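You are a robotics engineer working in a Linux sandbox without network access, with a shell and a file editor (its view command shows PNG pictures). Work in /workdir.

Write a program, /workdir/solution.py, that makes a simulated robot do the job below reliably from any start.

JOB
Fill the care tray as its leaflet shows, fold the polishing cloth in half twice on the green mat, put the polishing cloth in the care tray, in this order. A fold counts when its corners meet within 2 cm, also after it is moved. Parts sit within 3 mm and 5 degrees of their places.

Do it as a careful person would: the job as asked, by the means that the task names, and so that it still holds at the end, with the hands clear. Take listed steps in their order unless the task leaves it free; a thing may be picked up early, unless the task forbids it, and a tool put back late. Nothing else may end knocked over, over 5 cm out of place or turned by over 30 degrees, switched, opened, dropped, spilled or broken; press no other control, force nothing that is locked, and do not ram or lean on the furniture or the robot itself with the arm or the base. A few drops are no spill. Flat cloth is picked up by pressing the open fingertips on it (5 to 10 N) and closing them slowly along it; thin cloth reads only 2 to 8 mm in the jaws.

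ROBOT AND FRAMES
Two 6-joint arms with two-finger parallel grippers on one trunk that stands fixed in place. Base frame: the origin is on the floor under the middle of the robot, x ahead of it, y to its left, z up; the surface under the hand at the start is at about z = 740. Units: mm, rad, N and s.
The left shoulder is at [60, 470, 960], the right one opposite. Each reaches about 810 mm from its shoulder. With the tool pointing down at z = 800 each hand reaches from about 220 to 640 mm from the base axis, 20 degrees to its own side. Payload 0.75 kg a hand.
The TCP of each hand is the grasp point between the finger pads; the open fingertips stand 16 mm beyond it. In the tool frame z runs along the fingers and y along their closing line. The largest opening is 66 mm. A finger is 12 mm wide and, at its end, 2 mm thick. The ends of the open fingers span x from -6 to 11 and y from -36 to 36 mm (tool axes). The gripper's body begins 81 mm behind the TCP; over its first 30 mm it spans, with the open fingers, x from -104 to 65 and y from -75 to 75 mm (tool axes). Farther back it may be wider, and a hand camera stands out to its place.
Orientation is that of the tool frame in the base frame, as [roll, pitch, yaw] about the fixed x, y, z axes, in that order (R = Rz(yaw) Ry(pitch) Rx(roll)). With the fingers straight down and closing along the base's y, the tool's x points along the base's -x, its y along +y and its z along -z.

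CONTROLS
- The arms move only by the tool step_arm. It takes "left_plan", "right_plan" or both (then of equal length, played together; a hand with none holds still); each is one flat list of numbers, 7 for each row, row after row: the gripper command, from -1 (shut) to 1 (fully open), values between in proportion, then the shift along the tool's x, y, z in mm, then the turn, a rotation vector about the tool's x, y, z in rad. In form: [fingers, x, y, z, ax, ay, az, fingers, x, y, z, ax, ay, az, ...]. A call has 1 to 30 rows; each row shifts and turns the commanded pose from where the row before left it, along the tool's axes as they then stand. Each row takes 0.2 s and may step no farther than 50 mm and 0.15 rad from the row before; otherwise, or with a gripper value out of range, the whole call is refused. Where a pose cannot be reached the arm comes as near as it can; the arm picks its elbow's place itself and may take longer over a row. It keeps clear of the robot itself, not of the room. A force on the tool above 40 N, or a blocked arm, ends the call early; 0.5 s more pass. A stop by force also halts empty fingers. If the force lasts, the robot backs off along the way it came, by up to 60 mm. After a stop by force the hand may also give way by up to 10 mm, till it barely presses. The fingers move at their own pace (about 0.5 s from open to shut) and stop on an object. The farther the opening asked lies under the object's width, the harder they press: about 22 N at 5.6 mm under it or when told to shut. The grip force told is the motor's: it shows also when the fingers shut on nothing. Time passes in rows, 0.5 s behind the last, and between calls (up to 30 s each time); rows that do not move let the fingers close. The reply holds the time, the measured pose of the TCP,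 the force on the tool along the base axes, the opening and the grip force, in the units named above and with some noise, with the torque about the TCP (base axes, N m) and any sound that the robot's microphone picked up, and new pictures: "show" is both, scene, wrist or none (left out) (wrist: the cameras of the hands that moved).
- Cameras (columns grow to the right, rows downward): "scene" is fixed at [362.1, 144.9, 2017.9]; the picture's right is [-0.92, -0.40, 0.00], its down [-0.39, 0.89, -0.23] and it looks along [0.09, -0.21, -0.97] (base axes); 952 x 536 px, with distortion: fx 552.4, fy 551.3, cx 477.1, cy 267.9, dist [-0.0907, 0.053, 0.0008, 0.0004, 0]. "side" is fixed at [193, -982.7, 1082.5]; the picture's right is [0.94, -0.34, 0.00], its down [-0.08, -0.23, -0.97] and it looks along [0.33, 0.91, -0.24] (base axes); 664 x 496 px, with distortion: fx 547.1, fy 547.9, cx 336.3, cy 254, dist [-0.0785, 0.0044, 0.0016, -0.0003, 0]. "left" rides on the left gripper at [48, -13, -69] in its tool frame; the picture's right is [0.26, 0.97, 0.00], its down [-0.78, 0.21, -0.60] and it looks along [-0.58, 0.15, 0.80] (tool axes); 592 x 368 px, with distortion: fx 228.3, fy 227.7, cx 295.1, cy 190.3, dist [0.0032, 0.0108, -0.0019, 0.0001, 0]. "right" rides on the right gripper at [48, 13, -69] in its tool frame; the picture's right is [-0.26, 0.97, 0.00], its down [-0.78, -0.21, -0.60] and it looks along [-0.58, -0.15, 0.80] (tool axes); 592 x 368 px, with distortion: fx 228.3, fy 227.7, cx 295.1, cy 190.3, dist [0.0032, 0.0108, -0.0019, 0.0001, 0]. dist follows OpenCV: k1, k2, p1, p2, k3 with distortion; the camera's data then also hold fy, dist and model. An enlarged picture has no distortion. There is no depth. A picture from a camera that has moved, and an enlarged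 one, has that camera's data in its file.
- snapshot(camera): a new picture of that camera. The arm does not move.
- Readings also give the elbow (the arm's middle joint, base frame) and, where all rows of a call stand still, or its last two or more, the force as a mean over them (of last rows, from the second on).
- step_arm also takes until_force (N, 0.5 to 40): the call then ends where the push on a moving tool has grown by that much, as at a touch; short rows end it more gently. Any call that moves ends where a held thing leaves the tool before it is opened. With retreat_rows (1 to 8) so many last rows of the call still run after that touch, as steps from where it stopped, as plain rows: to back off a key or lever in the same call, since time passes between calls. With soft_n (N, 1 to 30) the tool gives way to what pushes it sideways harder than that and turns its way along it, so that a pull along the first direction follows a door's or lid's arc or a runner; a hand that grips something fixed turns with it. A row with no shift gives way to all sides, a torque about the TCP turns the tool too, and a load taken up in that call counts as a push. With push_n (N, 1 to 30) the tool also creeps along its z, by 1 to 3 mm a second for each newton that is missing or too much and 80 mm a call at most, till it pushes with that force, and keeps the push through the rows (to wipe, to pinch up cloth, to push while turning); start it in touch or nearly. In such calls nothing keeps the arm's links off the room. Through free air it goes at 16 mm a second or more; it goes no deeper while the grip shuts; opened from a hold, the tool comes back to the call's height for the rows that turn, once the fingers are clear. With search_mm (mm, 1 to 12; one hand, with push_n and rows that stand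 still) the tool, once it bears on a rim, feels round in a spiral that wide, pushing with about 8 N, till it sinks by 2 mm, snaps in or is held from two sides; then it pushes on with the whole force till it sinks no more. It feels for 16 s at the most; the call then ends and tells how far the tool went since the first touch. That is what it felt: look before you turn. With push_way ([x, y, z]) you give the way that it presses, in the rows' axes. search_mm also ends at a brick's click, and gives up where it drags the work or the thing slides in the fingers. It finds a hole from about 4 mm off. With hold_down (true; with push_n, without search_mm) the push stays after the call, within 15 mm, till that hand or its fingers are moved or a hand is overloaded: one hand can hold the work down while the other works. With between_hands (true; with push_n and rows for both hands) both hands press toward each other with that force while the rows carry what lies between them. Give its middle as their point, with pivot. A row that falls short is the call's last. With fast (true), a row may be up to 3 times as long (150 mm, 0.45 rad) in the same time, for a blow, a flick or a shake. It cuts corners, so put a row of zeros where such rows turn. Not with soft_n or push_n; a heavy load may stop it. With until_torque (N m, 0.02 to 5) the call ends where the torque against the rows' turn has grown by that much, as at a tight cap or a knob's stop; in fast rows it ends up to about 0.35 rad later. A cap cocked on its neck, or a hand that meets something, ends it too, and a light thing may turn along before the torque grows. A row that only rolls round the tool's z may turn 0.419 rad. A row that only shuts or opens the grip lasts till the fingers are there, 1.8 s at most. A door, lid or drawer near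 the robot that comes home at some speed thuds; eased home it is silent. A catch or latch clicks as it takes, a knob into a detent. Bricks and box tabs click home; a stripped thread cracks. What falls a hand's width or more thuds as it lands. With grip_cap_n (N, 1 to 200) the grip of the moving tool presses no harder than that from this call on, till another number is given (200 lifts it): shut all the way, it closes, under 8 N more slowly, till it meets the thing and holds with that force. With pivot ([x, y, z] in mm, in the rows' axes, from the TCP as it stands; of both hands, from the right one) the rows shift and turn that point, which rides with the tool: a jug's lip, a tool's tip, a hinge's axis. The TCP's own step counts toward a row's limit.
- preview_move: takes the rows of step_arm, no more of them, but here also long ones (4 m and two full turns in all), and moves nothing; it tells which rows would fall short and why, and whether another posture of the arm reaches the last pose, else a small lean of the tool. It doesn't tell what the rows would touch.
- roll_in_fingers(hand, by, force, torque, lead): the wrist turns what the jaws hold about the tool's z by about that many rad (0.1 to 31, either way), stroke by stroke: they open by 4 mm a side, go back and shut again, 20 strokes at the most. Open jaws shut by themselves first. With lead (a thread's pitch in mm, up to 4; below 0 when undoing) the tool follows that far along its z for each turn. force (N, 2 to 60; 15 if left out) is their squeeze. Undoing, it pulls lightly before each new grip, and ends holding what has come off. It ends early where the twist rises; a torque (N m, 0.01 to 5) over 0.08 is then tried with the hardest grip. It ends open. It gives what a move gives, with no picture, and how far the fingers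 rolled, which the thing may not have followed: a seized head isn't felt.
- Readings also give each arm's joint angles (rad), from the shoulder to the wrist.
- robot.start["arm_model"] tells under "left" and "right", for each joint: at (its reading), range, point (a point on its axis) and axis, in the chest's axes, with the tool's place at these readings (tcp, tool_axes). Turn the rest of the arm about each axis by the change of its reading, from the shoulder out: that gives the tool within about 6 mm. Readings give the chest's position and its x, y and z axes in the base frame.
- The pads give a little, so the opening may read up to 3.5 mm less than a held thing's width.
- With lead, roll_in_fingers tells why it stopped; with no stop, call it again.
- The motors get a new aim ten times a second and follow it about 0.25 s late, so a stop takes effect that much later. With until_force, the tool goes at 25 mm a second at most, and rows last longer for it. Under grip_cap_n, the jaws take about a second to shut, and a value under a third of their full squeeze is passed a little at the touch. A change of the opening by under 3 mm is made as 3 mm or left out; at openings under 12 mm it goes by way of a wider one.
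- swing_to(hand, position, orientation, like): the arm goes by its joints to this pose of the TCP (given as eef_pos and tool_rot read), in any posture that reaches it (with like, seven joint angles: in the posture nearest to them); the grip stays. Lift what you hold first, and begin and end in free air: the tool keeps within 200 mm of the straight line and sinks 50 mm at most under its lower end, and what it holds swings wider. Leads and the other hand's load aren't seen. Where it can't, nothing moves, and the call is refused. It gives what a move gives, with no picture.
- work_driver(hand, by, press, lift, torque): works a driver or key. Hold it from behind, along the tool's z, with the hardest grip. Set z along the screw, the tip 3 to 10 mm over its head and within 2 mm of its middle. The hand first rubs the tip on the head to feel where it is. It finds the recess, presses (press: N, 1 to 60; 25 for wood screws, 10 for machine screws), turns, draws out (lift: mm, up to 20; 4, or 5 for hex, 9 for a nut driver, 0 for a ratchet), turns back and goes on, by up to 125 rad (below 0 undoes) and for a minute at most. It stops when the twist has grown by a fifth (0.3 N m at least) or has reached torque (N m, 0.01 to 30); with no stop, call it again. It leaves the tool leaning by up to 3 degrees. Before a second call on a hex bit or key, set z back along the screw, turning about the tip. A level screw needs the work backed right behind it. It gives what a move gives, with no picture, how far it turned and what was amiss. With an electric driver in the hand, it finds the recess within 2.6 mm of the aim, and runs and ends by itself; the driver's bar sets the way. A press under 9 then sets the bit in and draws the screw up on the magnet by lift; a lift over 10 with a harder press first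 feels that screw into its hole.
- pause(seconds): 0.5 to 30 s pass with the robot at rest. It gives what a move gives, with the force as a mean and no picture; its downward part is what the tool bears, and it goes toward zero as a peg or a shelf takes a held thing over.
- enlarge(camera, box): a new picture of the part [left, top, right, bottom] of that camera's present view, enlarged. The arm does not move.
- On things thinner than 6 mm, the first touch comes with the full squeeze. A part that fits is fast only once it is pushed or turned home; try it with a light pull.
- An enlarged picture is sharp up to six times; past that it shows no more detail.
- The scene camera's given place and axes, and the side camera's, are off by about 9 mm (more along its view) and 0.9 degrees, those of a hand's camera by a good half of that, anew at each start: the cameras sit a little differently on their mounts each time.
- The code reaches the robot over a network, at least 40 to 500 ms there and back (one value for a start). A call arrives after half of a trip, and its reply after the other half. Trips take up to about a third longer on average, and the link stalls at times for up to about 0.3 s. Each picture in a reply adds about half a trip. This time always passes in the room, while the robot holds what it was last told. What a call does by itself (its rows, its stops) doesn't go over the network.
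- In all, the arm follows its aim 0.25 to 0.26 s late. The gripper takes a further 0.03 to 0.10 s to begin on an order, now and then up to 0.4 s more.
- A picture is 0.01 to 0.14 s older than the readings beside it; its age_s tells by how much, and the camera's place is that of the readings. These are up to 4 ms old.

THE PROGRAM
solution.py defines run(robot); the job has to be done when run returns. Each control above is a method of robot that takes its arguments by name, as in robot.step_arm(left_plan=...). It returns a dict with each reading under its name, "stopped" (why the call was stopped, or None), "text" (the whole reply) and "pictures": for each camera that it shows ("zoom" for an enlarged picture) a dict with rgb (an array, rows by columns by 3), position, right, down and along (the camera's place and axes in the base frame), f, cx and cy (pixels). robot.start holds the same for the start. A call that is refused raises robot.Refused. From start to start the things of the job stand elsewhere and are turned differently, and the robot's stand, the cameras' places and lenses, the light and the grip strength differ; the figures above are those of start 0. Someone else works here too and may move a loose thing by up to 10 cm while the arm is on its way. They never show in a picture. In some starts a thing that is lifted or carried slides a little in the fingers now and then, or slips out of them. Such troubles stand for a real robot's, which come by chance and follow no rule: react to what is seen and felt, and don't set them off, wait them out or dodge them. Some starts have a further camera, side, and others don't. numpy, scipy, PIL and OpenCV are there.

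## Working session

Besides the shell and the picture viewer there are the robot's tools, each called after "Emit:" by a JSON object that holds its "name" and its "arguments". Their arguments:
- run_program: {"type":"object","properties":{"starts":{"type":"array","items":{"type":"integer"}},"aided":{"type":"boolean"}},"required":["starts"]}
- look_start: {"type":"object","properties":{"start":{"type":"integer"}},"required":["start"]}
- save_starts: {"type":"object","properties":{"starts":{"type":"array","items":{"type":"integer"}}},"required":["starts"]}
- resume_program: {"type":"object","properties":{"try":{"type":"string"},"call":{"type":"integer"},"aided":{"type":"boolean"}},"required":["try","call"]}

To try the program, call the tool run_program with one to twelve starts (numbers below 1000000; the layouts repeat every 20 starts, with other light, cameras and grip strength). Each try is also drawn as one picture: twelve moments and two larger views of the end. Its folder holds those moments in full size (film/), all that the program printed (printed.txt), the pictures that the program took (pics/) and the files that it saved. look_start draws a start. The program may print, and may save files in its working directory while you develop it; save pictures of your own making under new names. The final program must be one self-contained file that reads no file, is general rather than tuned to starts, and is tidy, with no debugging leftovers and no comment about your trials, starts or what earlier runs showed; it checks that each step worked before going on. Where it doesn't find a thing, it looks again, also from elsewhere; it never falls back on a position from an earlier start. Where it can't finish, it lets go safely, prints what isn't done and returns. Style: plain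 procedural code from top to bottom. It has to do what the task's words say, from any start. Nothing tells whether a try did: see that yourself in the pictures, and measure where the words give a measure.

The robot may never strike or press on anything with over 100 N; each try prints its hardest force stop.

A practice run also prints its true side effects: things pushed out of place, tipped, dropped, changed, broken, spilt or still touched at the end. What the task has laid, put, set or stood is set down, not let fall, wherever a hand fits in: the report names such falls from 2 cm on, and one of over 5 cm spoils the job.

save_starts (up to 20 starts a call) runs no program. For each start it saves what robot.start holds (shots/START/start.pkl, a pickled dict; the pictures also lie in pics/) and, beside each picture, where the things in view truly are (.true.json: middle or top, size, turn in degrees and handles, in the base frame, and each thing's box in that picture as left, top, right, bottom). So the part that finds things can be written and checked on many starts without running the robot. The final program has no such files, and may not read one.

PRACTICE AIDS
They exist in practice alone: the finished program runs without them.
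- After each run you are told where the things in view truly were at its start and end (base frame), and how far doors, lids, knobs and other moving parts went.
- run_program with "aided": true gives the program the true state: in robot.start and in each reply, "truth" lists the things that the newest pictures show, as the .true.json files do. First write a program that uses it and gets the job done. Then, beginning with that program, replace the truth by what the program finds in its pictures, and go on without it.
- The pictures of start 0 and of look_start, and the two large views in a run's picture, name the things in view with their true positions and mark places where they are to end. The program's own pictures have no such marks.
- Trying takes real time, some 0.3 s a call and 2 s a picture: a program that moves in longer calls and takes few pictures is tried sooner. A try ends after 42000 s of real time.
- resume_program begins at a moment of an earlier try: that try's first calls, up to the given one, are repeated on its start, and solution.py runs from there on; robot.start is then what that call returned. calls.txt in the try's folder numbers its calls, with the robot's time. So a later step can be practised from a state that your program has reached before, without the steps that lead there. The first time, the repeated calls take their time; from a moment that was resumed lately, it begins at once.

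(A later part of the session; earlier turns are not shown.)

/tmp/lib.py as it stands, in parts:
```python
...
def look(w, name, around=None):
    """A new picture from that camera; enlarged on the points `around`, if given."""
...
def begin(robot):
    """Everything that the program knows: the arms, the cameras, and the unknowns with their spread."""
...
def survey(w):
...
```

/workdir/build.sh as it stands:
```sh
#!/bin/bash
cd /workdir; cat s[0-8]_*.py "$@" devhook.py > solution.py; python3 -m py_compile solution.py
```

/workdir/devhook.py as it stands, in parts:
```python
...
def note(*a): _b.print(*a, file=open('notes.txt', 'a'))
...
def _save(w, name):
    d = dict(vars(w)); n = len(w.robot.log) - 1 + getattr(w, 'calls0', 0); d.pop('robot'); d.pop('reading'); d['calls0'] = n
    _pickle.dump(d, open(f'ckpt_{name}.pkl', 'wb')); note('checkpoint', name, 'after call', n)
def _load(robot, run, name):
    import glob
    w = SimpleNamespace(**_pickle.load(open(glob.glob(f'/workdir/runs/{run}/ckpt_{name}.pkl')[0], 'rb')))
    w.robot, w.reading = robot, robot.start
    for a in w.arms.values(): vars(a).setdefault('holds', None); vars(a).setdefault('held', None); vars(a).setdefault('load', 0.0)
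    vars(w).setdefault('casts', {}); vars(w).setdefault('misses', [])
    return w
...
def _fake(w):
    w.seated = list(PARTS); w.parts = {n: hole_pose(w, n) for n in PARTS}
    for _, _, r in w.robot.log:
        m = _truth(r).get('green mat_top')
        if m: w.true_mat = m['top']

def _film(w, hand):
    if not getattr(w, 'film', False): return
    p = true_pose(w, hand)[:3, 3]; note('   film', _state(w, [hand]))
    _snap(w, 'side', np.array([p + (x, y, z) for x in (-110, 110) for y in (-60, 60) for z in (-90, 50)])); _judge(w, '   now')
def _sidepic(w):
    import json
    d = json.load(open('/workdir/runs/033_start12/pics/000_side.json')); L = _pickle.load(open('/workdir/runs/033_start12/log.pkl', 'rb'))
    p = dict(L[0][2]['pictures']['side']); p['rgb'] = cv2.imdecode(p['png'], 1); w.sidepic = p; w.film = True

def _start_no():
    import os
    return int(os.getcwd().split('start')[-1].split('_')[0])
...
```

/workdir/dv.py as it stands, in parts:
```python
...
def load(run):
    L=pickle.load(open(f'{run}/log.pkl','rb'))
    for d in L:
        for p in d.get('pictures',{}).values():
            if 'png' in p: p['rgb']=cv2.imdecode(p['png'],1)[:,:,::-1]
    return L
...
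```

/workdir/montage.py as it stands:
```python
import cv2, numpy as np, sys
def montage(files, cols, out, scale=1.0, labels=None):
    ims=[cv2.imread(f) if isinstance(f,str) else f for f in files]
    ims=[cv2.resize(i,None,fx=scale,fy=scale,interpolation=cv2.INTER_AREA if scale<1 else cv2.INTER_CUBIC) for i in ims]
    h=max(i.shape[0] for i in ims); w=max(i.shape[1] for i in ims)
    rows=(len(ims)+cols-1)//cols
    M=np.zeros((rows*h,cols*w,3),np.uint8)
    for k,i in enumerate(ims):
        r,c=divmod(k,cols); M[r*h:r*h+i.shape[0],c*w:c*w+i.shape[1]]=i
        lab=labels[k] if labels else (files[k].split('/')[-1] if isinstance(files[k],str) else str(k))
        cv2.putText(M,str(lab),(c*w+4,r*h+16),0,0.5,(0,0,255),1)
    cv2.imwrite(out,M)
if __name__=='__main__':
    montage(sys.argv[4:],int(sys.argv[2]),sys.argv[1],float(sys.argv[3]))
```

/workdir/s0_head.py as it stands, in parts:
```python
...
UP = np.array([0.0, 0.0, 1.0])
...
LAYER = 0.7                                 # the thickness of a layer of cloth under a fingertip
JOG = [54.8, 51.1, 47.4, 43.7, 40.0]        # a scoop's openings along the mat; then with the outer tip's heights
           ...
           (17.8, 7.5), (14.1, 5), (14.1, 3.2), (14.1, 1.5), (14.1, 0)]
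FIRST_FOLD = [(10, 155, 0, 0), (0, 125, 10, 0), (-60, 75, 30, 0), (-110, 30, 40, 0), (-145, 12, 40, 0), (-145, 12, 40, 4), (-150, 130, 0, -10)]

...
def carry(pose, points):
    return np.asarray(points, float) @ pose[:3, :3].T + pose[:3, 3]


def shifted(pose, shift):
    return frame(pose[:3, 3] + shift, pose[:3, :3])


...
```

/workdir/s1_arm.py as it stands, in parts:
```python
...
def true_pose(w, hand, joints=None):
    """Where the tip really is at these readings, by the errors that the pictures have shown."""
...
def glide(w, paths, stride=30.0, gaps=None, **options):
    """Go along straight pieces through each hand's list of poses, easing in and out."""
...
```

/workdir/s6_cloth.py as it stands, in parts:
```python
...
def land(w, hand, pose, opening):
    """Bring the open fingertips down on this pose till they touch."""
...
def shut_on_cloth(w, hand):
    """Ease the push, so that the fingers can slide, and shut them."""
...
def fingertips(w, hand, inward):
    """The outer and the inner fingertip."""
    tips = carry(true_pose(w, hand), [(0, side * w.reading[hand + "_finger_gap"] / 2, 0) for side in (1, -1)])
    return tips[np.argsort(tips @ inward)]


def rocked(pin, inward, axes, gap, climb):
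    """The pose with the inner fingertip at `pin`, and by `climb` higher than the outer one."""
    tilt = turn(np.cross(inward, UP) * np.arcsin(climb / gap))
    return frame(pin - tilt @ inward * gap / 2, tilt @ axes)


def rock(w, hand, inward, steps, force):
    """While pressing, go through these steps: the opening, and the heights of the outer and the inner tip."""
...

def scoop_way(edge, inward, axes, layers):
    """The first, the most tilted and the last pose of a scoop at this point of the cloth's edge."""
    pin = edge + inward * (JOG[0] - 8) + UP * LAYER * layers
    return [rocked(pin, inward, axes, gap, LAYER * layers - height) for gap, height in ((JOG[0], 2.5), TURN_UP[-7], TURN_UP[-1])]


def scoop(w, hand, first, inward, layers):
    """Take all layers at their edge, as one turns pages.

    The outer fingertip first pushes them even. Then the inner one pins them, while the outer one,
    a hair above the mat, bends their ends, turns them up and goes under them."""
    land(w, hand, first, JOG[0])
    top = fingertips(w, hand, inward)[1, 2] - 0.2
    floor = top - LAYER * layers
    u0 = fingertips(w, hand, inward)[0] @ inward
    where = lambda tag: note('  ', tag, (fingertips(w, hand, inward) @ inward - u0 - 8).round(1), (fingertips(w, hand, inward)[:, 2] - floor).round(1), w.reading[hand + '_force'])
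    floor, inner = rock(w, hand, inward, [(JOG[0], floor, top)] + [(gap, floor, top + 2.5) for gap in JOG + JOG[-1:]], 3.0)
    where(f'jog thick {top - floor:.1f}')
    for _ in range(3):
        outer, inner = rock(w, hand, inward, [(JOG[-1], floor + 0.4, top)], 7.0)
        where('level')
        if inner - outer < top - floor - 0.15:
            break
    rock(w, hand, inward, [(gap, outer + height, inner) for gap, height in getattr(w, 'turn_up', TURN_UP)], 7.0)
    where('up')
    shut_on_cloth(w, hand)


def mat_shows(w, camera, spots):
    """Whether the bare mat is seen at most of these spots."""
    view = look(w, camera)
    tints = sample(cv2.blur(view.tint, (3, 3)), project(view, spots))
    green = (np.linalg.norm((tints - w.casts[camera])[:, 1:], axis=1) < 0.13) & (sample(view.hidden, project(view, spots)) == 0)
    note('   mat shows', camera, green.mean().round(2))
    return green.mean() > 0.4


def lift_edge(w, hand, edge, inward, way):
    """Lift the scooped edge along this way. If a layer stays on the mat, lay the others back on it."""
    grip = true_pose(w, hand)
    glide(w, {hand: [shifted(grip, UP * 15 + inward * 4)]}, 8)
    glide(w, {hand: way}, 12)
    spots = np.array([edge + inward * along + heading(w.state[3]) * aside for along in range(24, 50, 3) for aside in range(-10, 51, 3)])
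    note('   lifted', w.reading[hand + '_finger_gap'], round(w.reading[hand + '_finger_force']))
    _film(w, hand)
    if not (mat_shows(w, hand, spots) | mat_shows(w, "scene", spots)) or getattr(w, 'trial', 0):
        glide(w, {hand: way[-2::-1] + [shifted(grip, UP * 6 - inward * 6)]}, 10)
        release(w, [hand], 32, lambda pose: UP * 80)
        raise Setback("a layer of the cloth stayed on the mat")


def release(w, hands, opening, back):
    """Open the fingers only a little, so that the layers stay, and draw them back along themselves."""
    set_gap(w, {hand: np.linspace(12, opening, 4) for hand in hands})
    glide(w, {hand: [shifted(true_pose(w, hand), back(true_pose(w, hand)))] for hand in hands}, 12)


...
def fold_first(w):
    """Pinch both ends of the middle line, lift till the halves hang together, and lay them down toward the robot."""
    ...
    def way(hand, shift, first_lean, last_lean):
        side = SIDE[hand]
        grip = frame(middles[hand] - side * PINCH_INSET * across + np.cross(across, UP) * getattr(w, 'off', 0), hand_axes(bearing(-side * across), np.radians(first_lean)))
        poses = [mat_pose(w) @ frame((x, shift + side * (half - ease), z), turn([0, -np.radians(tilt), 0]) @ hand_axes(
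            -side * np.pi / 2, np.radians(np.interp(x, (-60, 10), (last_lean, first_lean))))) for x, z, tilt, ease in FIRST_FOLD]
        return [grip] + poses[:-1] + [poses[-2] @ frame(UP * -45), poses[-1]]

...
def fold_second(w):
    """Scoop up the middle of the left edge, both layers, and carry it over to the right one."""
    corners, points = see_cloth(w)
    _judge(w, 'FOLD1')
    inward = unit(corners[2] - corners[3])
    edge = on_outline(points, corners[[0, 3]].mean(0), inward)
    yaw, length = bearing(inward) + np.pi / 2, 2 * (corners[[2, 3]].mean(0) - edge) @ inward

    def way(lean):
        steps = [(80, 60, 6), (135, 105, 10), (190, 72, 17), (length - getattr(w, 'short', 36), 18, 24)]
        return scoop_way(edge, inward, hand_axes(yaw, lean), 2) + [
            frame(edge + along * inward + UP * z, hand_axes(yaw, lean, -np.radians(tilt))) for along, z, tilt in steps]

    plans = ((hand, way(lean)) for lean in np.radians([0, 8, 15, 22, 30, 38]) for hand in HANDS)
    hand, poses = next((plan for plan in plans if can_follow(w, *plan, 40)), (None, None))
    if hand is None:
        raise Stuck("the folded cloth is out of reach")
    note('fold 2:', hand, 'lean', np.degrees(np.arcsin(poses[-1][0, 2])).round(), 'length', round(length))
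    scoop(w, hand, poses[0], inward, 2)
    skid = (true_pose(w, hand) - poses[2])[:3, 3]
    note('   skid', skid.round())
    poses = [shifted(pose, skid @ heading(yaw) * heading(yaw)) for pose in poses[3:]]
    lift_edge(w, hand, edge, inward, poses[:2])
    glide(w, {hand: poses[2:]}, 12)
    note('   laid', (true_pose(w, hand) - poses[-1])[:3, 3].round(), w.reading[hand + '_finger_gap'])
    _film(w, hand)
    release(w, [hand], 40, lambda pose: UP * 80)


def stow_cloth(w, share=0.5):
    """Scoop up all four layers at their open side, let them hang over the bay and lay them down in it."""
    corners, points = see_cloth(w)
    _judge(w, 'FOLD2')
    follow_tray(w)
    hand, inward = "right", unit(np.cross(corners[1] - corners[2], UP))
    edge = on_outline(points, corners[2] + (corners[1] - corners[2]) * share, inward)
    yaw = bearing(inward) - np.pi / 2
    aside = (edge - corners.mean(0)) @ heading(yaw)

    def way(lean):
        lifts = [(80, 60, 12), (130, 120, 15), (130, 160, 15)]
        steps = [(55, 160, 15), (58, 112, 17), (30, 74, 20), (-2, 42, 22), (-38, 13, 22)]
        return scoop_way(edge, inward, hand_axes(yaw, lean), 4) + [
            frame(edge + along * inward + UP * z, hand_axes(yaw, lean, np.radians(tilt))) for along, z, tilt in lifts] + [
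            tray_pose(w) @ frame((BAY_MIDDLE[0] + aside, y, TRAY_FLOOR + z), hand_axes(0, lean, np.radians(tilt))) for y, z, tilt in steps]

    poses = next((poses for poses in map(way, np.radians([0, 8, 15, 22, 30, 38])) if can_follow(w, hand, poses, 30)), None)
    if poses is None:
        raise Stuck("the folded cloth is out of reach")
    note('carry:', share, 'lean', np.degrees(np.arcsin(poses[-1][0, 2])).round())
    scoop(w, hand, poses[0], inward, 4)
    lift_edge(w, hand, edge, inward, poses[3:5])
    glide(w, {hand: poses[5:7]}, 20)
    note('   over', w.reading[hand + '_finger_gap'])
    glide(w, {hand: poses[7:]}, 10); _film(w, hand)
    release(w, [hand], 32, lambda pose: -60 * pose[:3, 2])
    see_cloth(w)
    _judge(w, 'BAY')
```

```bash
cd /workdir && sed -n 230,460p s5_parts.py; cat d18.py nn.sh side.sh sv.sh last.sh
```

```text
    """With both hands out of the way, see where the tray and the parts are now."""
    for hand in HANDS:
        park(w, hand)
    before = tray_pose(w)
    if not follow_tray(w) and not any(find_tray(w, look(w, "scene")) for _ in range(2)):
        raise Stuck("the care tray was not found")
    note('   tray', difference(tray_pose(w), before)[[0, 1, 5]] * [1, 1, 57])
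    find_parts(w)


# ---------------------------------------------------------------- taking and setting down

def look_at_part(w, hand, name, pose, margin=14.0):
    return look(w, hand, np.vstack([corners_of(name, pose) + margin * heading(k * np.pi / 2) for k in range(4)]))


def best_fit(w, view, name, guesses, spread, reach):
    """Fit from one guess after the other, till a fit is good."""
    best = (guesses[0], 0.0)
    for guess in guesses:
        best = max(best, fit_part(w, view, name, guess, spread, reach), key=lambda fit: fit[1])
        if best[1] > 0.72:
            break
    return best


def take(w, hand, name, held):
    """Look at a part from close by, come down on it and grip it."""
    arm, pose = w.arms[hand], w.parts[name]
    grip = pose @ np.linalg.inv(held)
    arm.gap = min(OPEN, width_in(name, held) + 16)
    height = corners_of(name, pose)[:, 2].max() + 18 - grip[2, 3]
    outlook = shifted(grip, height * (UP - grip[:3, 2] * [1, 1, 0]))
    while room_around(w, carry(outlook, moving_points(w, hand))) < 10:
        outlook = shifted(outlook, UP * 10)
    travel(w, hand, outlook, 40)
    guesses = [pose] + [shifted(pose, 7 * heading(angle)) for angle in ANY_TURN[::4]]
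    pose, edges = best_fit(w, look_at_part(w, hand, name, pose), name, guesses, np.diag([4, 4, 1.2, 0.02, 0.02, 0.3]), 6)
    note(name, hand, 'moved', difference(pose, w.parts[name])[:3], round(edges, 2), 'lean', np.degrees(np.arccos(-grip[2, 2])).round(), 'yaw', np.degrees(bearing(grip[:3, 1]) - np.pi / 2).round(), 'spare', round(reach_to_spare(w, hand, grip)), 'room', round(room_around(w, carry(grip, moving_points(w, hand)), name), 1))
    if edges < 0.5:
        w.misses.append((name, middle_of(name, w.parts[name])))
        raise Setback(f"the {name} is not where it was")
    w.parts[name], grip = pose, pose @ np.linalg.inv(held)
    travel(w, hand, shifted(grip, UP * 14), 20)
    for attempt in range(3):
        glide(w, {hand: [grip]}, 6)
        miss = carry(np.linalg.inv(grip), true_pose(w, hand)[:3, 3])
        note('   miss', miss)
        if np.abs(miss).max() < 3.5 or attempt == 2:
            break
        glide(w, {hand: [shifted(grip, UP * 30), shifted(grip, UP * 14)]}, 8)
    opening, width = arm.gap, width_in(name, gripped(name, held))
    set_gap(w, {hand: np.r_[np.linspace(opening, width - 2, 5), 0, 0]})
    gap = w.reading[hand + "_finger_gap"]
    note('   shut', _state(w, [hand]))
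    if not width - 5 < gap < width + 3:
        set_gap(w, {hand: [opening] * 2})
        raise Setback(f"the {hand} hand did not get the {name}")
    arm.holds, arm.load, arm.held = name, gap, gripped(name, np.linalg.inv(true_pose(w, hand)) @ w.parts.pop(name))


def check_hold(w, hand, view=None):
    """See how the part sits in the fingers: it may have slid down or swung about the pads."""
    arm = w.arms[hand]
    view = view or look_at_part(w, hand, arm.holds, true_pose(w, hand) @ arm.held, 20)
    check_grip(w, hand)
    tip = view.pose @ np.linalg.inv(arm.lens)
    pads, guess = carry(tip, (0, 0, -8)), tip @ arm.held
    spread = np.c_[np.kron(np.eye(2), tip[:3, :3]) * [0.5, 0.5, 0.5, 0.015, 0.06, 0.02], np.r_[3 * UP, 0, 0, 0]]
    spread[:3] += np.cross(spread[3:].T, guess[:3, 3] - pads).T
    guesses = [frame(pads - UP * slide, turn(tip[:3, 1] * swing)) @ frame(-pads) @ guess
               for swing in (0, 0.13, -0.13, 0.26, -0.26) for slide in (0, 7, 14)]
    pose, edges = best_fit(w, view, arm.holds, guesses, spread, 4)
    note('   hold', (np.linalg.inv(tip) @ pose - arm.held)[:3, 3], 'tilt', np.degrees(np.cross(guess[:3, 2], pose[:3, 2]) @ tip[:3, :3]), round(edges, 2))
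    if edges > 0.4:
        arm.held = np.linalg.inv(tip) @ pose


def let_go(w, hand, opening):
    arm, gap = w.arms[hand], w.reading[hand + "_finger_gap"]
    w.parts[arm.holds], arm.holds = true_pose(w, hand) @ arm.held, None
    set_gap(w, {hand: np.minimum(OPEN, gap + np.array([-3, 0, 3, opening, opening]))})


def foot_of(w, hand):
    return true_pose(w, hand) @ w.arms[hand].held


def set_down(w, hand, places):
    """Set the held part down in one of these poses, a little firmly, so that it is not let fall."""
    arm, name = w.arms[hand], w.arms[hand].holds
    place = best_place(w, hand, name, arm.held, places, 9)[1]
    if place is None:
        place = foot_of(w, hand)
        place = shifted(place, places[0][1][:3, 3] - place[:3, 3] + UP * (place[2, 3] - corners_of(name, place)[:, 2].min()))

    def over(height):
        return shifted(place, UP * height) @ np.linalg.inv(arm.held)

    travel(w, hand, over(18))
    check_hold(w, hand)
    glide(w, {hand: [over(18), over(8)]}, 6)
    for depth in (2.5, 4, 6):
        touched = glide(w, {hand: [over(-depth)]}, 2.5, until_force=6)
        note('   down', touched, (foot_of(w, hand) - place)[:3, 3], np.degrees(np.cross(place[:3, 2], foot_of(w, hand)[:3, 2])), _state(w, [hand]))
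        if foot_of(w, hand)[2, 3] < place[2, 3] + depth - 2:
            break
    let_go(w, hand, min(26, 9 + room_around(w, carry(true_pose(w, hand), moving_points(w, hand)))))
    w.parts[name] = shifted(place, (w.parts[name] - place)[:3, 3] * [1, 1, 0])
    rise(w, hand, PARTS[name]["height"] + 25)


def look_at_hole(w, name):
    """From one picture, see how the part sits in the right hand and where exactly its hole is."""
    mouth = carry(hole_pose(w, name), UP * HOLE_DEPTH)
    view = look(w, "right", np.vstack([ring(mouth, 50, 8)[:, 0], true_pose(w, "right")[:3, 3]]))
    check_hold(w, "right", view)
    for other, place in [*w.parts.items(), (name, foot_of(w, "right"))]:
        for _, corners in pieces_of(other):
            hide(view, carry(place, corners), 3)
    w.spread[TRAY, TRAY] += np.diag([2.0, 2.0, 0.008]) ** 2
    before = hole_pose(w, name)[:3, 3] - true_pose(w, 'right')[:3, 3]
    found = calibrate(w, view, ["holes"], 7 * pixels_per_mm(view, mouth))
    note('   holes', found, hole_pose(w, name)[:3, 3] - true_pose(w, 'right')[:3, 3] - before)
    return found


def seat(w, name):
    """Put the part in the right hand into its hole. Returns whether it went in.

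    The hand tilts a little on its way down, so that all joints keep running and none sticks."""
    hand, arm = "right", w.arms["right"]
    place = best_place(w, hand, name, arm.held, like_places(name, hole_pose(w, name)), 9)[1]
    if place is None:
        return False
    spin, errors, allowance = np.linalg.inv(hole_pose(w, name)) @ place, [], np.zeros(3)
    tilts = [0.003 * heading(bearing(place[:3, 3] - arm.shoulder) + angle) for angle in ANY_TURN[3::6]]

    def over(height, tilt=np.zeros(3)):
        twist = np.r_[allowance + UP * (HOLE_DEPTH + height), tilt * max(height, -5)]
        return nudged(hole_pose(w, name) @ spin, twist) @ np.linalg.inv(arm.held)

    def miss():
        return (foot_of(w, hand) - hole_pose(w, name))[:3, 3]

    for attempt in range(8):
        camera_side = over(0)[:3, 0]
        for height in (22, 45):
            travel(w, hand, shifted(over(height), -(22 + (33 + height) * camera_side[2]) * camera_side * [1, 1, 0]))
            if look_at_hole(w, name):
                break
        else:
            raise Setback(f"the hole for the {name} is not where it was")
        joints = joints_for(w, hand, over(0), read_joints(w, hand))
        tilt = max(tilts, key=lambda tilt: np.abs(joints_for(w, hand, over(15, tilt), joints) - joints)[:5].min())
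        glide(w, {hand: [over(max(30, height), tilt), over(12, tilt)]}, 8)
        glide(w, {hand: [over(level, tilt) for level in (0, -5, -HOLE_DEPTH - 4)]}, 3, until_force=3.5)
        note('   went', miss(), w.reading['right_force'])
        if 3 < miss()[2] < HOLE_DEPTH - 3 or miss()[2] > HOLE_DEPTH + 3:
            glide(w, {hand: [shifted(true_pose(w, hand), -UP * (miss()[2] + 4))]}, 3, until_force=5)
            note('   more', miss(), w.reading['right_force'])
        if miss()[2] < 4:
            check_hold(w, hand)
        if miss()[2] < 4:
            let_go(w, hand, 9)
            w.seated.append(name)
            rise(w, hand, PARTS[name]["height"] + 25)
            return True
        errors.append((miss() - allowance) * [1, 1, 0])
        allowance = 0.25 * attempt * heading(2.4 * attempt) - np.sum(errors, axis=0) / (len(errors) + 1.5)
        glide(w, {hand: [shifted(true_pose(w, hand), UP * (HOLE_DEPTH + 22 - miss()[2]))]}, 7)
    return False


def stand_for_right(w, name, spot):
    """Stand a part on the spot. A fallen one may first have to be laid there the other way round."""
    for laying in (False, True):
        goals = {hand: lying_places(w, hand, name, spot) if laying else standing_places(name, spot) for hand in HANDS}
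        plans = {hand: choose_hold(w, hand, name, goals[hand]) for hand in HANDS}
        hand = min(HANDS, key=lambda hand: plans[hand][0])
        if plans[hand][1] is not None:
            _, held, w.parts[name] = plans[hand]
            take(w, hand, name, held)
            set_down(w, hand, goals[hand])
            if laying:
                raise Setback(f"the {name} had to be turned round")
            return
    raise Stuck(f"the {name} is out of reach")


def bring_to_tray(w, name):
    """Take a part with the right hand and seat it. One out of its reach is first stood on the mat for it."""
    look_over(w)
    spot, goals = relay_spot(w, look(w, "scene"), name), like_places(name, hole_pose(w, name))
    if w.arms["left"].holds:
        set_down(w, "left", standing_places(name, spot))
    elif not w.arms["right"].holds and (w.parts[name][2, 2] < 0.9 or choose_hold(w, "right", name, goals)[0] > 5):
        stand_for_right(w, name, spot)
    park(w, "left")
    if not w.arms["right"].holds:
        _, held, place = choose_hold(w, "right", name, goals)
        if held is None:
            raise Setback(f"the right hand has no hold on the {name}")
        w.parts[name] = place
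        take(w, "right", name, held)
    if not seat(w, name):
        set_down(w, "right", standing_places(name, spot))
        raise Setback(f"the {name} did not go into its hole")


def persist(w, what, step, *arguments, tries=8):
    """Repeat a step after each setback, that often at the most."""
    for attempt in range(tries):
        try:
            for hand in HANDS if attempt else ():
                rise(w, hand, 130)
            return step(w, *arguments)
        except Setback as setback:
            print(f"Trying again: {setback}")
            note('SETBACK', setback, len(w.robot.log))
    raise Stuck(f"{what} failed {tries} times")


import pickle,cv2,numpy as np,sys
from montage import montage
L=pickle.load(open(f'runs/{sys.argv[1]}/log.pkl','rb'))
ims=[]
for i,(n,kw,r) in enumerate(L):
    if n=='snapshot' and kw['camera']!='scene':
        ims.append(cv2.imdecode(r['pictures'][kw['camera']]['png'],1))
        if L[i+1][0]=='snapshot':
            im=cv2.imdecode(L[i+1][2]['pictures']['scene']['png'],1); ims.append(im[100:468,280:680])
montage([cv2.resize(im,None,fx=.8,fy=.8,interpolation=cv2.INTER_AREA) for im in ims[:8]],4,'v/a.png')
#!/bin/bash
# notes of the newest run (all its starts), filtered by an optional pattern
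cd /workdir; n=$(ls runs | tail -1 | cut -d_ -f1); for d in runs/${2:-$n}_*; do echo "== $d"; grep -E "${1:-.}" $d/notes.txt | cut -c1-190; grep -E "Error|Stuck|Setback|not done" $d/printed.txt | cut -c1-160; done
#!/bin/bash
# montage of the side zooms (and last scene zoom) of the newest run
cd /workdir; d=$(ls -d runs/* | tail -1); python3 - "$d" "${1:-4}" <<'PY'
import sys,pickle,cv2
from montage import montage
L=pickle.load(open(sys.argv[1]+'/log.pkl','rb'))
P=[(kw['camera'],cv2.imdecode(list(r['pictures'].values())[0]['png'],1)) for n,kw,r in L if n=='enlarge']
ims=[im for c,im in P[:-1] if c in('side','left')]+[P[-1][1]]
montage([cv2.resize(im,None,fx=300/im.shape[0],fy=300/im.shape[0],interpolation=cv2.INTER_AREA)[:,:430] if im.shape[1]<700 else cv2.resize(im[:,120:-120],None,fx=300/im.shape[0],fy=300/im.shape[0],interpolation=cv2.INTER_AREA) for im in ims],int(sys.argv[2]),'v/a.png')
PY
#!/bin/bash
# side zooms + last scene zoom of the newest run, small
cd /workdir; d=$(ls -d runs/* | tail -1); python3 - "${1:-$d}" <<'PY'
import sys,pickle,cv2
from montage import montage
L=pickle.load(open(sys.argv[1]+'/log.pkl','rb'))
P=[(kw['camera'],cv2.imdecode(list(r['pictures'].values())[0]['png'],1)) for n,kw,r in L if n=='enlarge']
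ims=[im for c,im in P[:-1] if c!='scene'][-5:]+[P[-1][1][:,120:-120]]
montage([cv2.resize(im,None,fx=300/im.shape[0],fy=300/im.shape[0],interpolation=cv2.INTER_AREA) for im in ims],4 if len(ims)<5 else 3,'v/a.png')
PY
#!/bin/bash
# montage of the last N pictures of the newest run
cd /workdir; d=$(ls -d runs/* | tail -1); python3 - "$d" "${1:-12}" "${2:-3}" <<'PY'
import sys,glob,cv2
from montage import montage
fs=[f for f in sorted(glob.glob(sys.argv[1]+'/pics/*.png'),key=lambda f:int(f.split('/')[-1].split('_')[0])) if '/000_' not in f][-int(sys.argv[2]):]
import numpy as np
ims=[]
for f in fs:
    im=cv2.imread(f); s=min(520/im.shape[1],350/im.shape[0]); ims.append(cv2.resize(im,None,fx=s,fy=s,interpolation=cv2.INTER_AREA))
montage(ims,int(sys.argv[3]),'v/a.png')
PY
```

```bash
cd /workdir && cat runs/057*/notes.txt; ls runs/057*/pics; cat runs/056*/notes.txt | head -60
```

```text
   cloth [[-163, 164], [-159, -123], [-17, -121], [-19, 168]] area 421
FOLD1 gaps 2 3 [0, -1, -2] [-1, -3, -1] top 747.0
fold 2: left lean 0.0 length 287
   jog thick 1.6 [ 2.8 43.6] [0.  3.5] [-0.5, 2.1, 3.2]
   level [ 7.  45.2] [0.2 1.8] [-1.6, 3.7, 1.9]
   level [ 6.2 45.3] [0.1 1.9] [-1.3, 3.6, 10.2]
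   level [ 7.7 46.1] [0.3 1.7] [-2.4, 5.2, 10.2]
   up [28.9 42.8] [1.  2.1] [-2.3, 3.6, 15.5]
   shut 2.5 23
   skid [4. 0. 2.]
   lifted 2.5 23
   film l: p[386.2  11.9 840.6] F[-3.6  4.2  0.4] gap 2.5 22.9
   now worst 227 from FR: NR [0, -5, -2] NL [-43, 196, 88] FL [-44, 199, 88] top 867.0
   mat shows left 0.23
   mat shows scene 0.0
SETBACK a layer of the cloth stayed on the mat 22
   cloth [[-141, 168], [-161, -117], [-20, -120], [-21, 167]] area 403
FOLD1 gaps 33 4 [-31, -11, 0] [0, -4, -2] top 764.0
fold 2: left lean -0.0 length 264
   jog thick 1.8 [ 5.2 46. ] [0.  3.9] [1.1, -0.2, 5.3]
   level [ 5.1 45.3] [0.2 2. ] [-2.4, 4.6, 3.5]
   level [ 7.8 45.6] [0.4 1.9] [-2.3, 2.1, 4.3]
   up [29.2 42.8] [0.3 1.6] [-1.8, 3.4, 14.8]
   shut 3.2 23
   skid [1. 3. 2.]
   lifted 3.2 23
   film l: p[392.4  -0.2 842.2] F[-3.4  5.  -0.3] gap 3.2 22.6
   now worst 204 from FR: NR [-1, -9, -1] NL [-27, 159, 91] FL [-28, 168, 97] top 871.0
   mat shows left 0.29
   mat shows scene 0.01
SETBACK a layer of the cloth stayed on the mat 42
   cloth [[-149, 173], [-160, -112], [-20, -118], [-21, 177]] area 409
FOLD1 gaps 20 9 [-14, -11, -8] [-1, -9, -1] top 760.0
fold 2: left lean -0.0 length 265
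   jog thick 1.9 [ 3.7 43.9] [0.  3.4] [0.2, 2.1, 4.7]
   level [ 4.7 44.2] [0.4 2.5] [-2.3, 2.7, 0.8]
   level [ 4.9 44.9] [0.1 2. ] [-2.7, 3.6, 7.8]
   level [ 5.2 44.8] [0.3 1.9] [-2.0, 3.4, 6.6]
   up [29.9 44.6] [2.8 4.3] [-2.6, 3.6, 16.0]
   shut 9.0 21
   skid [ 1. -1.  4.]
   lifted 8.6 21
   film l: p[387.8   7.  842.4] F[-3.2  4.6 -0.3] gap 8.6 20.9
   now worst 280 from FR: NR [-3, -12, -1] NL [-24, 267, -2] FL [-29, 164, 62] top 855.0
   mat shows left 0.2
   mat shows scene 0.0
SETBACK a layer of the cloth stayed on the mat 63
096_scene.json
096_scene.png
097_zoom.json
097_zoom.png
111_zoom.json
111_zoom.png
112_left.json
112_left.png
113_scene.json
113_scene.png
120_scene.json
120_scene.png
121_zoom.json
121_zoom.png
134_zoom.json
134_zoom.png
135_left.json
135_left.png
136_scene.json
136_scene.png
143_scene.json
143_scene.png
144_zoom.json
144_zoom.png
158_zoom.json
158_zoom.png
159_left.json
159_left.png
160_scene.json
160_scene.png
   cloth [[-163, 164], [-159, -123], [-17, -121], [-19, 168]] area 421
FOLD1 gaps 2 3 [0, -1, -2] [-1, -3, -1] top 747.0
fold 2: left lean 0.0 length 287
   shut [ 0. -0.  1.] [2. 1. 4.] 3.2 23
   lifted 2.2 23 left 0.95 seen 0.98
   film l: p[384.8  61.9 793.9] F[-4.   3.6  0.6] gap 2.2 22.7
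   now worst 289 from FR: NR [1, -5, -2] NL [-3, 284, -2] FL [-15, 212, 89] top 834.0
SETBACK a layer of the cloth stayed on the mat 16
   cloth [[-153, 170], [-161, -116], [-19, -120], [-23, 173]] area 412
FOLD1 gaps 6 6 [3, -5, -2] [-1, -6, -2] top 764.0
fold 2: left lean 0.0 length 280
   shut [ 1. -1.  1.] [ 2. -0.  3.] 2.9 23
   lifted 2.9 23 left 0.53 seen 0.9
   film l: p[387.5  64.3 786.4] F[-2.7  3.6  0.8] gap 2.9 23.0
   now worst 263 from FR: NR [-1, -7, -2] NL [-53, 248, 31] FL [-19, 226, 69] top 818.0
SETBACK a layer of the cloth stayed on the mat 31
   cloth [[-140, 168], [-159, -113], [-19, -117], [-28, 174]] area 399
FOLD1 gaps 12 7 [-10, -7, 0] [-1, -7, -2] top 765.0
fold 2: left lean 1.0 length 273
   weak 3.2 3.4
   shut [ 1. -1.  1.] [2. 1. 3.] 2.5 16
   lifted 2.5 16 left 0.28 seen 0.96
   film l: p[394.9  61.9 789.4] F[-2.3  4.7  0.8] gap 2.5 15.9
   now worst 253 from FR: NR [-1, -7, -2] NL [-38, 243, 1] FL [-33, 235, 35] top 816.0
SETBACK a layer of the cloth stayed on the mat 47
```

```bash
cd /workdir && python3 - <<'EOF'
import re
s=open('s6_cloth.py').read()
a=s.index('def mat_shows'); b=s.index('def release')
s=s[:a]+'''def lift_edge(w, hand, inward, way):
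    """Lift the scooped edge along this way."""
    grip = true_pose(w, hand)
    glide(w, {hand: [shifted(grip, UP * 15 + inward * 4)]}, 8)
    glide(w, {hand: way}, 12)
    note('   lifted', w.reading[hand + '_finger_gap'], round(w.reading[hand + '_finger_force']))
    _film(w, hand)


'''+s[b:]
s=s.replace('lift_edge(w, hand, edge, inward,','lift_edge(w, hand, inward,')
open('s6_cloth.py','w').write(s)
EOF
cat > q1.py <<'EOF'
def run(robot):
    w = begin(robot)
    survey(w); _fake(w); _save(w, 'survey')
    fold_first(w); _save(w, 'fold1')
    if _start_no() == 12: _sidepic(w)
    fold_second(w); _save(w, 'fold2')
    stow_cloth(w)
EOF
cat > q3.py <<'EOF'
def run(robot):
    w = _load(robot, '047_start12', 'fold1'); _sidepic(w)
    fold_second(w); _save(w, 'fold2')
    stow_cloth(w)
EOF
./build.sh q3.py
```

```text
(no output)
```

Emit:
{"name": "resume_program", "arguments": {"try": "047_start12", "call": 72, "aided": true}}

```text
start 12: the program ran to its end; ended at 252 s after 36 calls; force stops 0; side effects: ck cloth is still touched; picture: runs/058_start12/film.png
truly, at the start (base frame, mm): polish tin middle [421.0, 244.0, 758.0], turned 155.0 degrees; oil bottle middle [331.0, 229.0, 784.0], turned -67.0 degrees; wax brush middle [479.0, 377.0, 781.0], turned -111.0 degrees; beech touch up pen middle [500.0, 220.0, 792.0], turned -90.0 degrees; white touch up pen middle [500.0, 300.0, 792.0], turned -90.0 degrees; beech filler stick middle [665.0, 277.0, 770.0], turned -81.0 degrees; white filler stick middle [698.0, 192.0, 770.0], turned -148.0 degrees; polishing cloth middle [475.0, -19.0, 744.0], its own corners [[323.0, 108.0, 743.0], [340.0, -169.0, 743.0], [626.0, -137.0, 743.0], [611.0, 118.0, 743.0]], 94% lying open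; green mat top [470.0, -15.0, 742.0], turned -90.0 degrees; care tray top [526.0, -320.0, 744.0], turned -90.0 degrees; care tray middle [470.0, -320.0, 755.0], turned -90.0 degrees; small drawer box middle [570.0, 580.0, 762.0], turned -90.0 degrees
truly, at the end (base frame, mm): polish tin middle [421.0, 244.0, 758.0], turned 155.0 degrees; oil bottle middle [331.0, 229.0, 784.0], turned -67.0 degrees; wax brush middle [479.0, 377.0, 781.0], turned -111.0 degrees; beech touch up pen middle [500.0, 220.0, 792.0], turned -90.0 degrees; white touch up pen middle [500.0, 300.0, 792.0], turned -90.0 degrees; beech filler stick middle [665.0, 277.0, 770.0], turned -81.0 degrees; white filler stick middle [698.0, 192.0, 770.0], turned -148.0 degrees; polishing cloth middle [394.0, -51.0, 749.0], its own corners [[464.0, 35.0, 743.0], [446.0, -120.0, 769.0], [449.0, -112.0, 770.0], [440.0, -90.0, 777.0]], 30% lying open; green mat top [470.0, -15.0, 742.0], turned -90.0 degrees; care tray top [526.0, -320.0, 744.0], turned -90.0 degrees; care tray middle [470.0, -320.0, 755.0], turned -90.0 degrees; small drawer box middle [570.0, 580.0, 762.0], turned -90.0 degrees; care kit leaflet middle [817.0, -108.0, 873.0], turned -83.0 degrees
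Traceback (most recent call last):
  File "solution.py", line 1713, in run
    try: _run(lg)
         ~~~~^^^^
  File "solution.py", line 1686, in run
    stow_cloth(w)
    ~~~~~~~~~~^^^
  File "solution.py", line 1675, in stow_cloth
    scoop(w, hand, poses[0], inward, 4)
    ~~~~~^^^^^^^^^^^^^^^^^^^^^^^^^^^^^^
  File "solution.py", line 1564, in scoop
    shut_on_cloth(w, hand)
    ~~~~~~~~~~~~~^^^^^^^^^
  File "solution.py", line 1505, in shut_on_cloth
    raise Setback(f"the {hand} hand did not get the cloth")
<run_path>.Setback: the right hand did not get the cloth
cpu 1.2
```

```bash
cd /workdir && ./nn.sh && ./side.sh 3
```

```text
== runs/058_start12
   cloth [[-163, 164], [-159, -123], [-17, -121], [-18, 167]] area 421
FOLD1 gaps 2 3 [0, -1, -2] [-1, -3, -1] top 747.0
fold 2: left lean -0.0 length 287
   jog thick 1.6 [ 3.7 43.1] [0.  3.4] [-1.8, 2.0, 0.6]
   level [ 4.2 44.1] [-0.   1.7] [-1.6, 3.6, 2.6]
   level [ 4.6 44.2] [-0.1  1.5] [-3.0, 2.8, 7.9]
   level [ 4.7 44.3] [0.  1.4] [-3.1, 2.3, 11.2]
   up [28.1 41.8] [1.1 2.1] [-1.6, 3.1, 11.7]
   shut 9.0 22
   skid [2. 1. 2.]
   lifted 8.6 21
   film l: p[382.9   9.9 841.9] F[-3.2  4.1 -0.5] gap 8.6 21.1
   now worst 268 from FR: NR [0, -4, -2] NL [13, 263, 17] FL [-35, 182, 72] top 856.0
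   laid [1. 1. 0.] 8.6
   film l: p[ 386.8 -103.8  760. ] F[-3.8  6.   1.6] gap 8.6 21.4
   now worst 178 from FR: NR [0, -4, -2] NL [13, 174, -2] FL [-18, 74, 2] top 778.0
checkpoint fold2 after call 92
   cloth [[-159, 6], [-159, -123], [-19, -122], [-7, 70]] area 250
FOLD2 worst 176 from FR: NR [0, -4, -2] NL [12, 172, -2] FL [-5, 61, 3] top 776.0
carry: 0.5 lean 0.0
   jog thick 3.6 [ 4. 44.] [0.  5.1] [0.1, -0.8, 7.8]
   level [ 3.9 43.8] [1.  4.7] [-1.2, -2.0, 1.6]
   level [ 4.4 44.2] [-0.2  3.4] [-0.9, -3.0, 14.6]
   level [ 4.2 44. ] [0.6 3.6] [-2.5, -2.1, 7.4]
   up [31.3 44.7] [5.4 8.2] [-2.7, -5.3, 18.2]
   shut 0.0 18
    raise Setback(f"the {hand} hand did not get the cloth")
<run_path>.Setback: the right hand did not get the cloth
```

View /workdir/v/a.png

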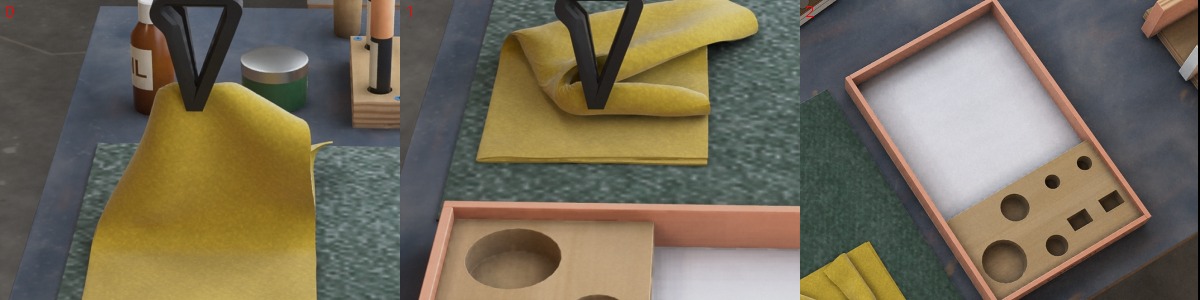

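```bash
cd /workdir && cp s6_cloth.py old_s6_058.txt && python3 - <<'EOF'
s=open('s6_cloth.py').read()
a=s.index('def scoop_way'); b=s.index('def lift_edge')
s=s[:a]+'''def scoop_way(edge, inward, axes, layers):
    """The first and the last pose of a scoop at this point of the cloth's edge."""
    pin = edge + inward * (JOG[0] - 8) + UP * LAYER * layers
    return [rocked(pin, inward, axes, JOG[0], LAYER * layers - 2.5), rocked(pin + UP * 2.5, inward, axes, SWEEP[-1], LAYER * layers + 2.5)]


def scoop(w, hand, first, inward, layers):
    """Take all layers at their edge.

    The outer fingertip slides along the mat and pushes them even. Then the inner one pins them,
    so that they rise into a ridge, and comes off again before the fingers shut on that."""
    land(w, hand, first, JOG[0])
    top = fingertips(w, hand, inward)[1, 2] - 0.2
    floor = top - LAYER * layers
    u0 = fingertips(w, hand, inward)[0] @ inward
    where = lambda tag: note('  ', tag, (fingertips(w, hand, inward) @ inward - u0 - 8).round(1), (fingertips(w, hand, inward)[:, 2] - floor).round(1), w.reading[hand + '_force'][2]) or _close(w, hand)
    floor, inner = rock(w, hand, inward, [(JOG[0], floor, top)] + [(gap, floor, top + 2.5) for gap in JOG + JOG[-1:]], 3.0)
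    where(f'jog thick {top - floor:.1f}')
    thick = LAYER * layers
    rock(w, hand, inward, [(JOG[-1], floor, floor + thick)] * 3 + [(gap, floor, floor + thick) for gap in SWEEP + SWEEP[-1:]], 8.0)
    where('swept')
    rock(w, hand, inward, [(SWEEP[-1], floor, floor + thick + lift) for lift in (1.2, 2.5, 2.5)], 2.0)
    where('unpinned')
    shut_on_cloth(w, hand)
    _close(w, hand)


'''+s[b:]
s=s.replace("skid = (true_pose(w, hand) - poses[2])[:3, 3]","skid = (true_pose(w, hand) - poses[1])[:3, 3]").replace("for pose in poses[3:]]\n    lift_edge","for pose in poses[2:]]\n    lift_edge")
s=s.replace("poses[3:5])\n    glide(w, {hand: poses[5:7]}, 20)","poses[2:4])\n    glide(w, {hand: poses[4:6]}, 20)").replace("glide(w, {hand: poses[7:]}, 10); _film","glide(w, {hand: poses[6:]}, 10); _film")
open('s6_cloth.py','w').write(s)
s=open('s0_head.py').read()
a=s.index('JOG ='); b=s.index('FIRST_FOLD')
s=s[:a]+'''JOG = [49.8, 46.1, 42.4, 38.7, 35.0]        # a scoop's openings while it pushes the layers even,
SWEEP = [31.6, 28.2, 24.8, 21.4, 18.0, 14.6]  # and while it raises a ridge
'''+s[b:]
open('s0_head.py','w').write(s)
open('devhook.py','a').write('''
def _close(w, hand):
    if getattr(w, 'close', False): look(w, hand, carry(true_pose(w, hand), [(x, y, 0) for x in (-25, 25) for y in (-45, 45)]))
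''')
EOF
cat > q3.py <<'EOF'
def run(robot):
    w = _load(robot, '047_start12', 'fold1'); _sidepic(w); w.close = True
    fold_second(w); _save(w, 'fold2')
    stow_cloth(w)
EOF
cat > zz.sh <<'EOF'
#!/bin/bash
# montage of the zooms of the given cameras (comma list) of the newest run: zz.sh cams cols height [run]
cd /workdir; d=${4:-$(ls -d runs/* | tail -1)}; python3 - "$d" "$1" "${2:-4}" "${3:-220}" <<'PY'
import sys,pickle,cv2
from montage import montage
L=pickle.load(open(sys.argv[1]+'/log.pkl','rb')); H=int(sys.argv[4])
ims=[cv2.imdecode(list(r['pictures'].values())[0]['png'],1) for n,kw,r in L if n=='enlarge' and kw['camera'] in sys.argv[2].split(',')][-16:]
ims=[cv2.resize(im,None,fx=H/im.shape[0],fy=H/im.shape[0],interpolation=cv2.INTER_AREA) for im in ims]
W=min(im.shape[1] for im in ims); ims=[im[:,(im.shape[1]-W)//2:][:,:W] for im in ims]
montage(ims,int(sys.argv[3]),'v/a.png')
PY
EOF
chmod +x zz.sh; ./build.sh q3.py
```

```text
(no output)
```

Emit:
{"name": "resume_program", "arguments": {"try": "047_start12", "call": 72, "aided": true}}

```text
start 12: the program ran to its end; ended at 268 s after 48 calls; force stops 0; side effects: none; picture: runs/059_start12/film.png
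truly, at the start (base frame, mm): polish tin middle [421.0, 244.0, 758.0], turned 155.0 degrees; oil bottle middle [331.0, 229.0, 784.0], turned -67.0 degrees; wax brush middle [479.0, 377.0, 781.0], turned -111.0 degrees; beech touch up pen middle [500.0, 220.0, 792.0], turned -90.0 degrees; white touch up pen middle [500.0, 300.0, 792.0], turned -90.0 degrees; beech filler stick middle [665.0, 277.0, 770.0], turned -81.0 degrees; white filler stick middle [698.0, 192.0, 770.0], turned -148.0 degrees; polishing cloth middle [475.0, -19.0, 744.0], its own corners [[323.0, 108.0, 743.0], [340.0, -169.0, 743.0], [626.0, -137.0, 743.0], [611.0, 118.0, 743.0]], 94% lying open; green mat top [470.0, -15.0, 742.0], turned -90.0 degrees; care tray top [526.0, -320.0, 744.0], turned -90.0 degrees; care tray middle [470.0, -320.0, 755.0], turned -90.0 degrees; small drawer box middle [570.0, 580.0, 762.0], turned -90.0 degrees
truly, at the end (base frame, mm): polish tin middle [421.0, 244.0, 758.0], turned 155.0 degrees; oil bottle middle [331.0, 229.0, 784.0], turned -67.0 degrees; wax brush middle [479.0, 377.0, 781.0], turned -111.0 degrees; beech touch up pen middle [500.0, 220.0, 792.0], turned -90.0 degrees; white touch up pen middle [500.0, 300.0, 792.0], turned -90.0 degrees; beech filler stick middle [665.0, 277.0, 770.0], turned -81.0 degrees; white filler stick middle [698.0, 192.0, 770.0], turned -148.0 degrees; polishing cloth middle [514.0, -293.0, 756.0], its own corners [[598.0, -373.0, 747.0], [453.0, -197.0, 761.0], [529.0, -377.0, 745.0], [589.0, -384.0, 745.0]], 32% lying open; green mat top [470.0, -15.0, 742.0], turned -90.0 degrees; care tray top [526.0, -320.0, 744.0], turned -90.0 degrees; riser side middle [365.0, -630.0, 780.0], turned 90.0 degrees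; riser divider middle [435.0, -630.0, 780.0], turned 90.0 degrees; riser side middle [505.0, -630.0, 780.0], turned 90.0 degrees; care tray middle [470.0, -320.0, 755.0], turned -90.0 degrees; small drawer box middle [570.0, 580.0, 762.0], turned -90.0 degrees
cpu 1.9
```

```bash
cd /workdir && ./nn.sh && ./zz.sh left,right,side 4 230
```

```text
== runs/059_start12
   cloth [[-163, 164], [-159, -123], [-17, -121], [-18, 167]] area 421
FOLD1 gaps 2 3 [0, -1, -2] [-1, -3, -1] top 747.0
fold 2: left lean -0.0 length 287
   jog thick 1.3 [ 5.7 40.4] [0.  3.7] 0.0
   swept [25.8 40.1] [0.1 1.7] 16.7
   unpinned [28.2 41.1] [0.4 3.8] 8.9
   shut 6.5 12
   skid [ 2. -1.  0.]
   lifted 6.1 11
   film l: p[387.   10.5 847. ] F[-3.3  3.7 -0.4] gap 6.1 11.0
   now worst 214 from FR: NR [0, -5, -2] NL [-32, 187, 77] FL [-38, 188, 81] top 866.0
   laid [ 1. -1. -0.] 6.5
   film l: p[ 387.9 -106.1  759.2] F[-5.   6.3  1. ] gap 6.5 11.5
   now worst 77 from FR: NR [0, -5, -2] NL [-14, 69, 5] FL [-15, 70, 4] top 777.0
checkpoint fold2 after call 94
   cloth [[-160, 7], [-151, -133], [-16, -137], [-15, 13]] area 217
FOLD2 worst 19 from FR: NR [0, -5, -2] NL [3, -5, 6] FL [1, -19, 1] top 764.0
carry: 0.5 lean 0.0
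   jog thick 3.1 [ 2.  36.9] [0. 5.] 10.0
   !! 32 stopped in row 15 (right hand): the held thing left the tool; the commanded pose is now the measured one
   swept [22.3 36.8] [2.  5.2] -0.1
   unpinned [22.8 36.6] [1.3 6.6] 6.7
   shut 2.9 23
   lifted 2.9 23
   film r: p[392.5 -26.2 862.2] F[-4.1 -4.3 -0.7] gap 2.9 23.1
   now worst 175 from FR: NR [30, -67, -104] NL [35, 58, 19] FL [-3, 0, 18] top 888.0
   over 2.9
   film r: p[ 532.2 -362.7  757.2] F[ 1.3 -0.5  1.3] gap 2.9 22.8
   now worst 229 from FR: NR [-75, 182, 15] NL [67, 3, 4] FL [56, -6, 9] top 792.0
   cloth [[-13, -187], [-7, -380], [127, -359], [102, -200]] area 246
BAY worst 232 from FR: NR [-75, 181, 16] NL [69, 4, 2] FL [60, -7, 0] top 792.0
   hull in bay [[-71.0, 124.0], [-62.0, -74.0], [73.0, -53.0], [40.0, 112.0]]
```

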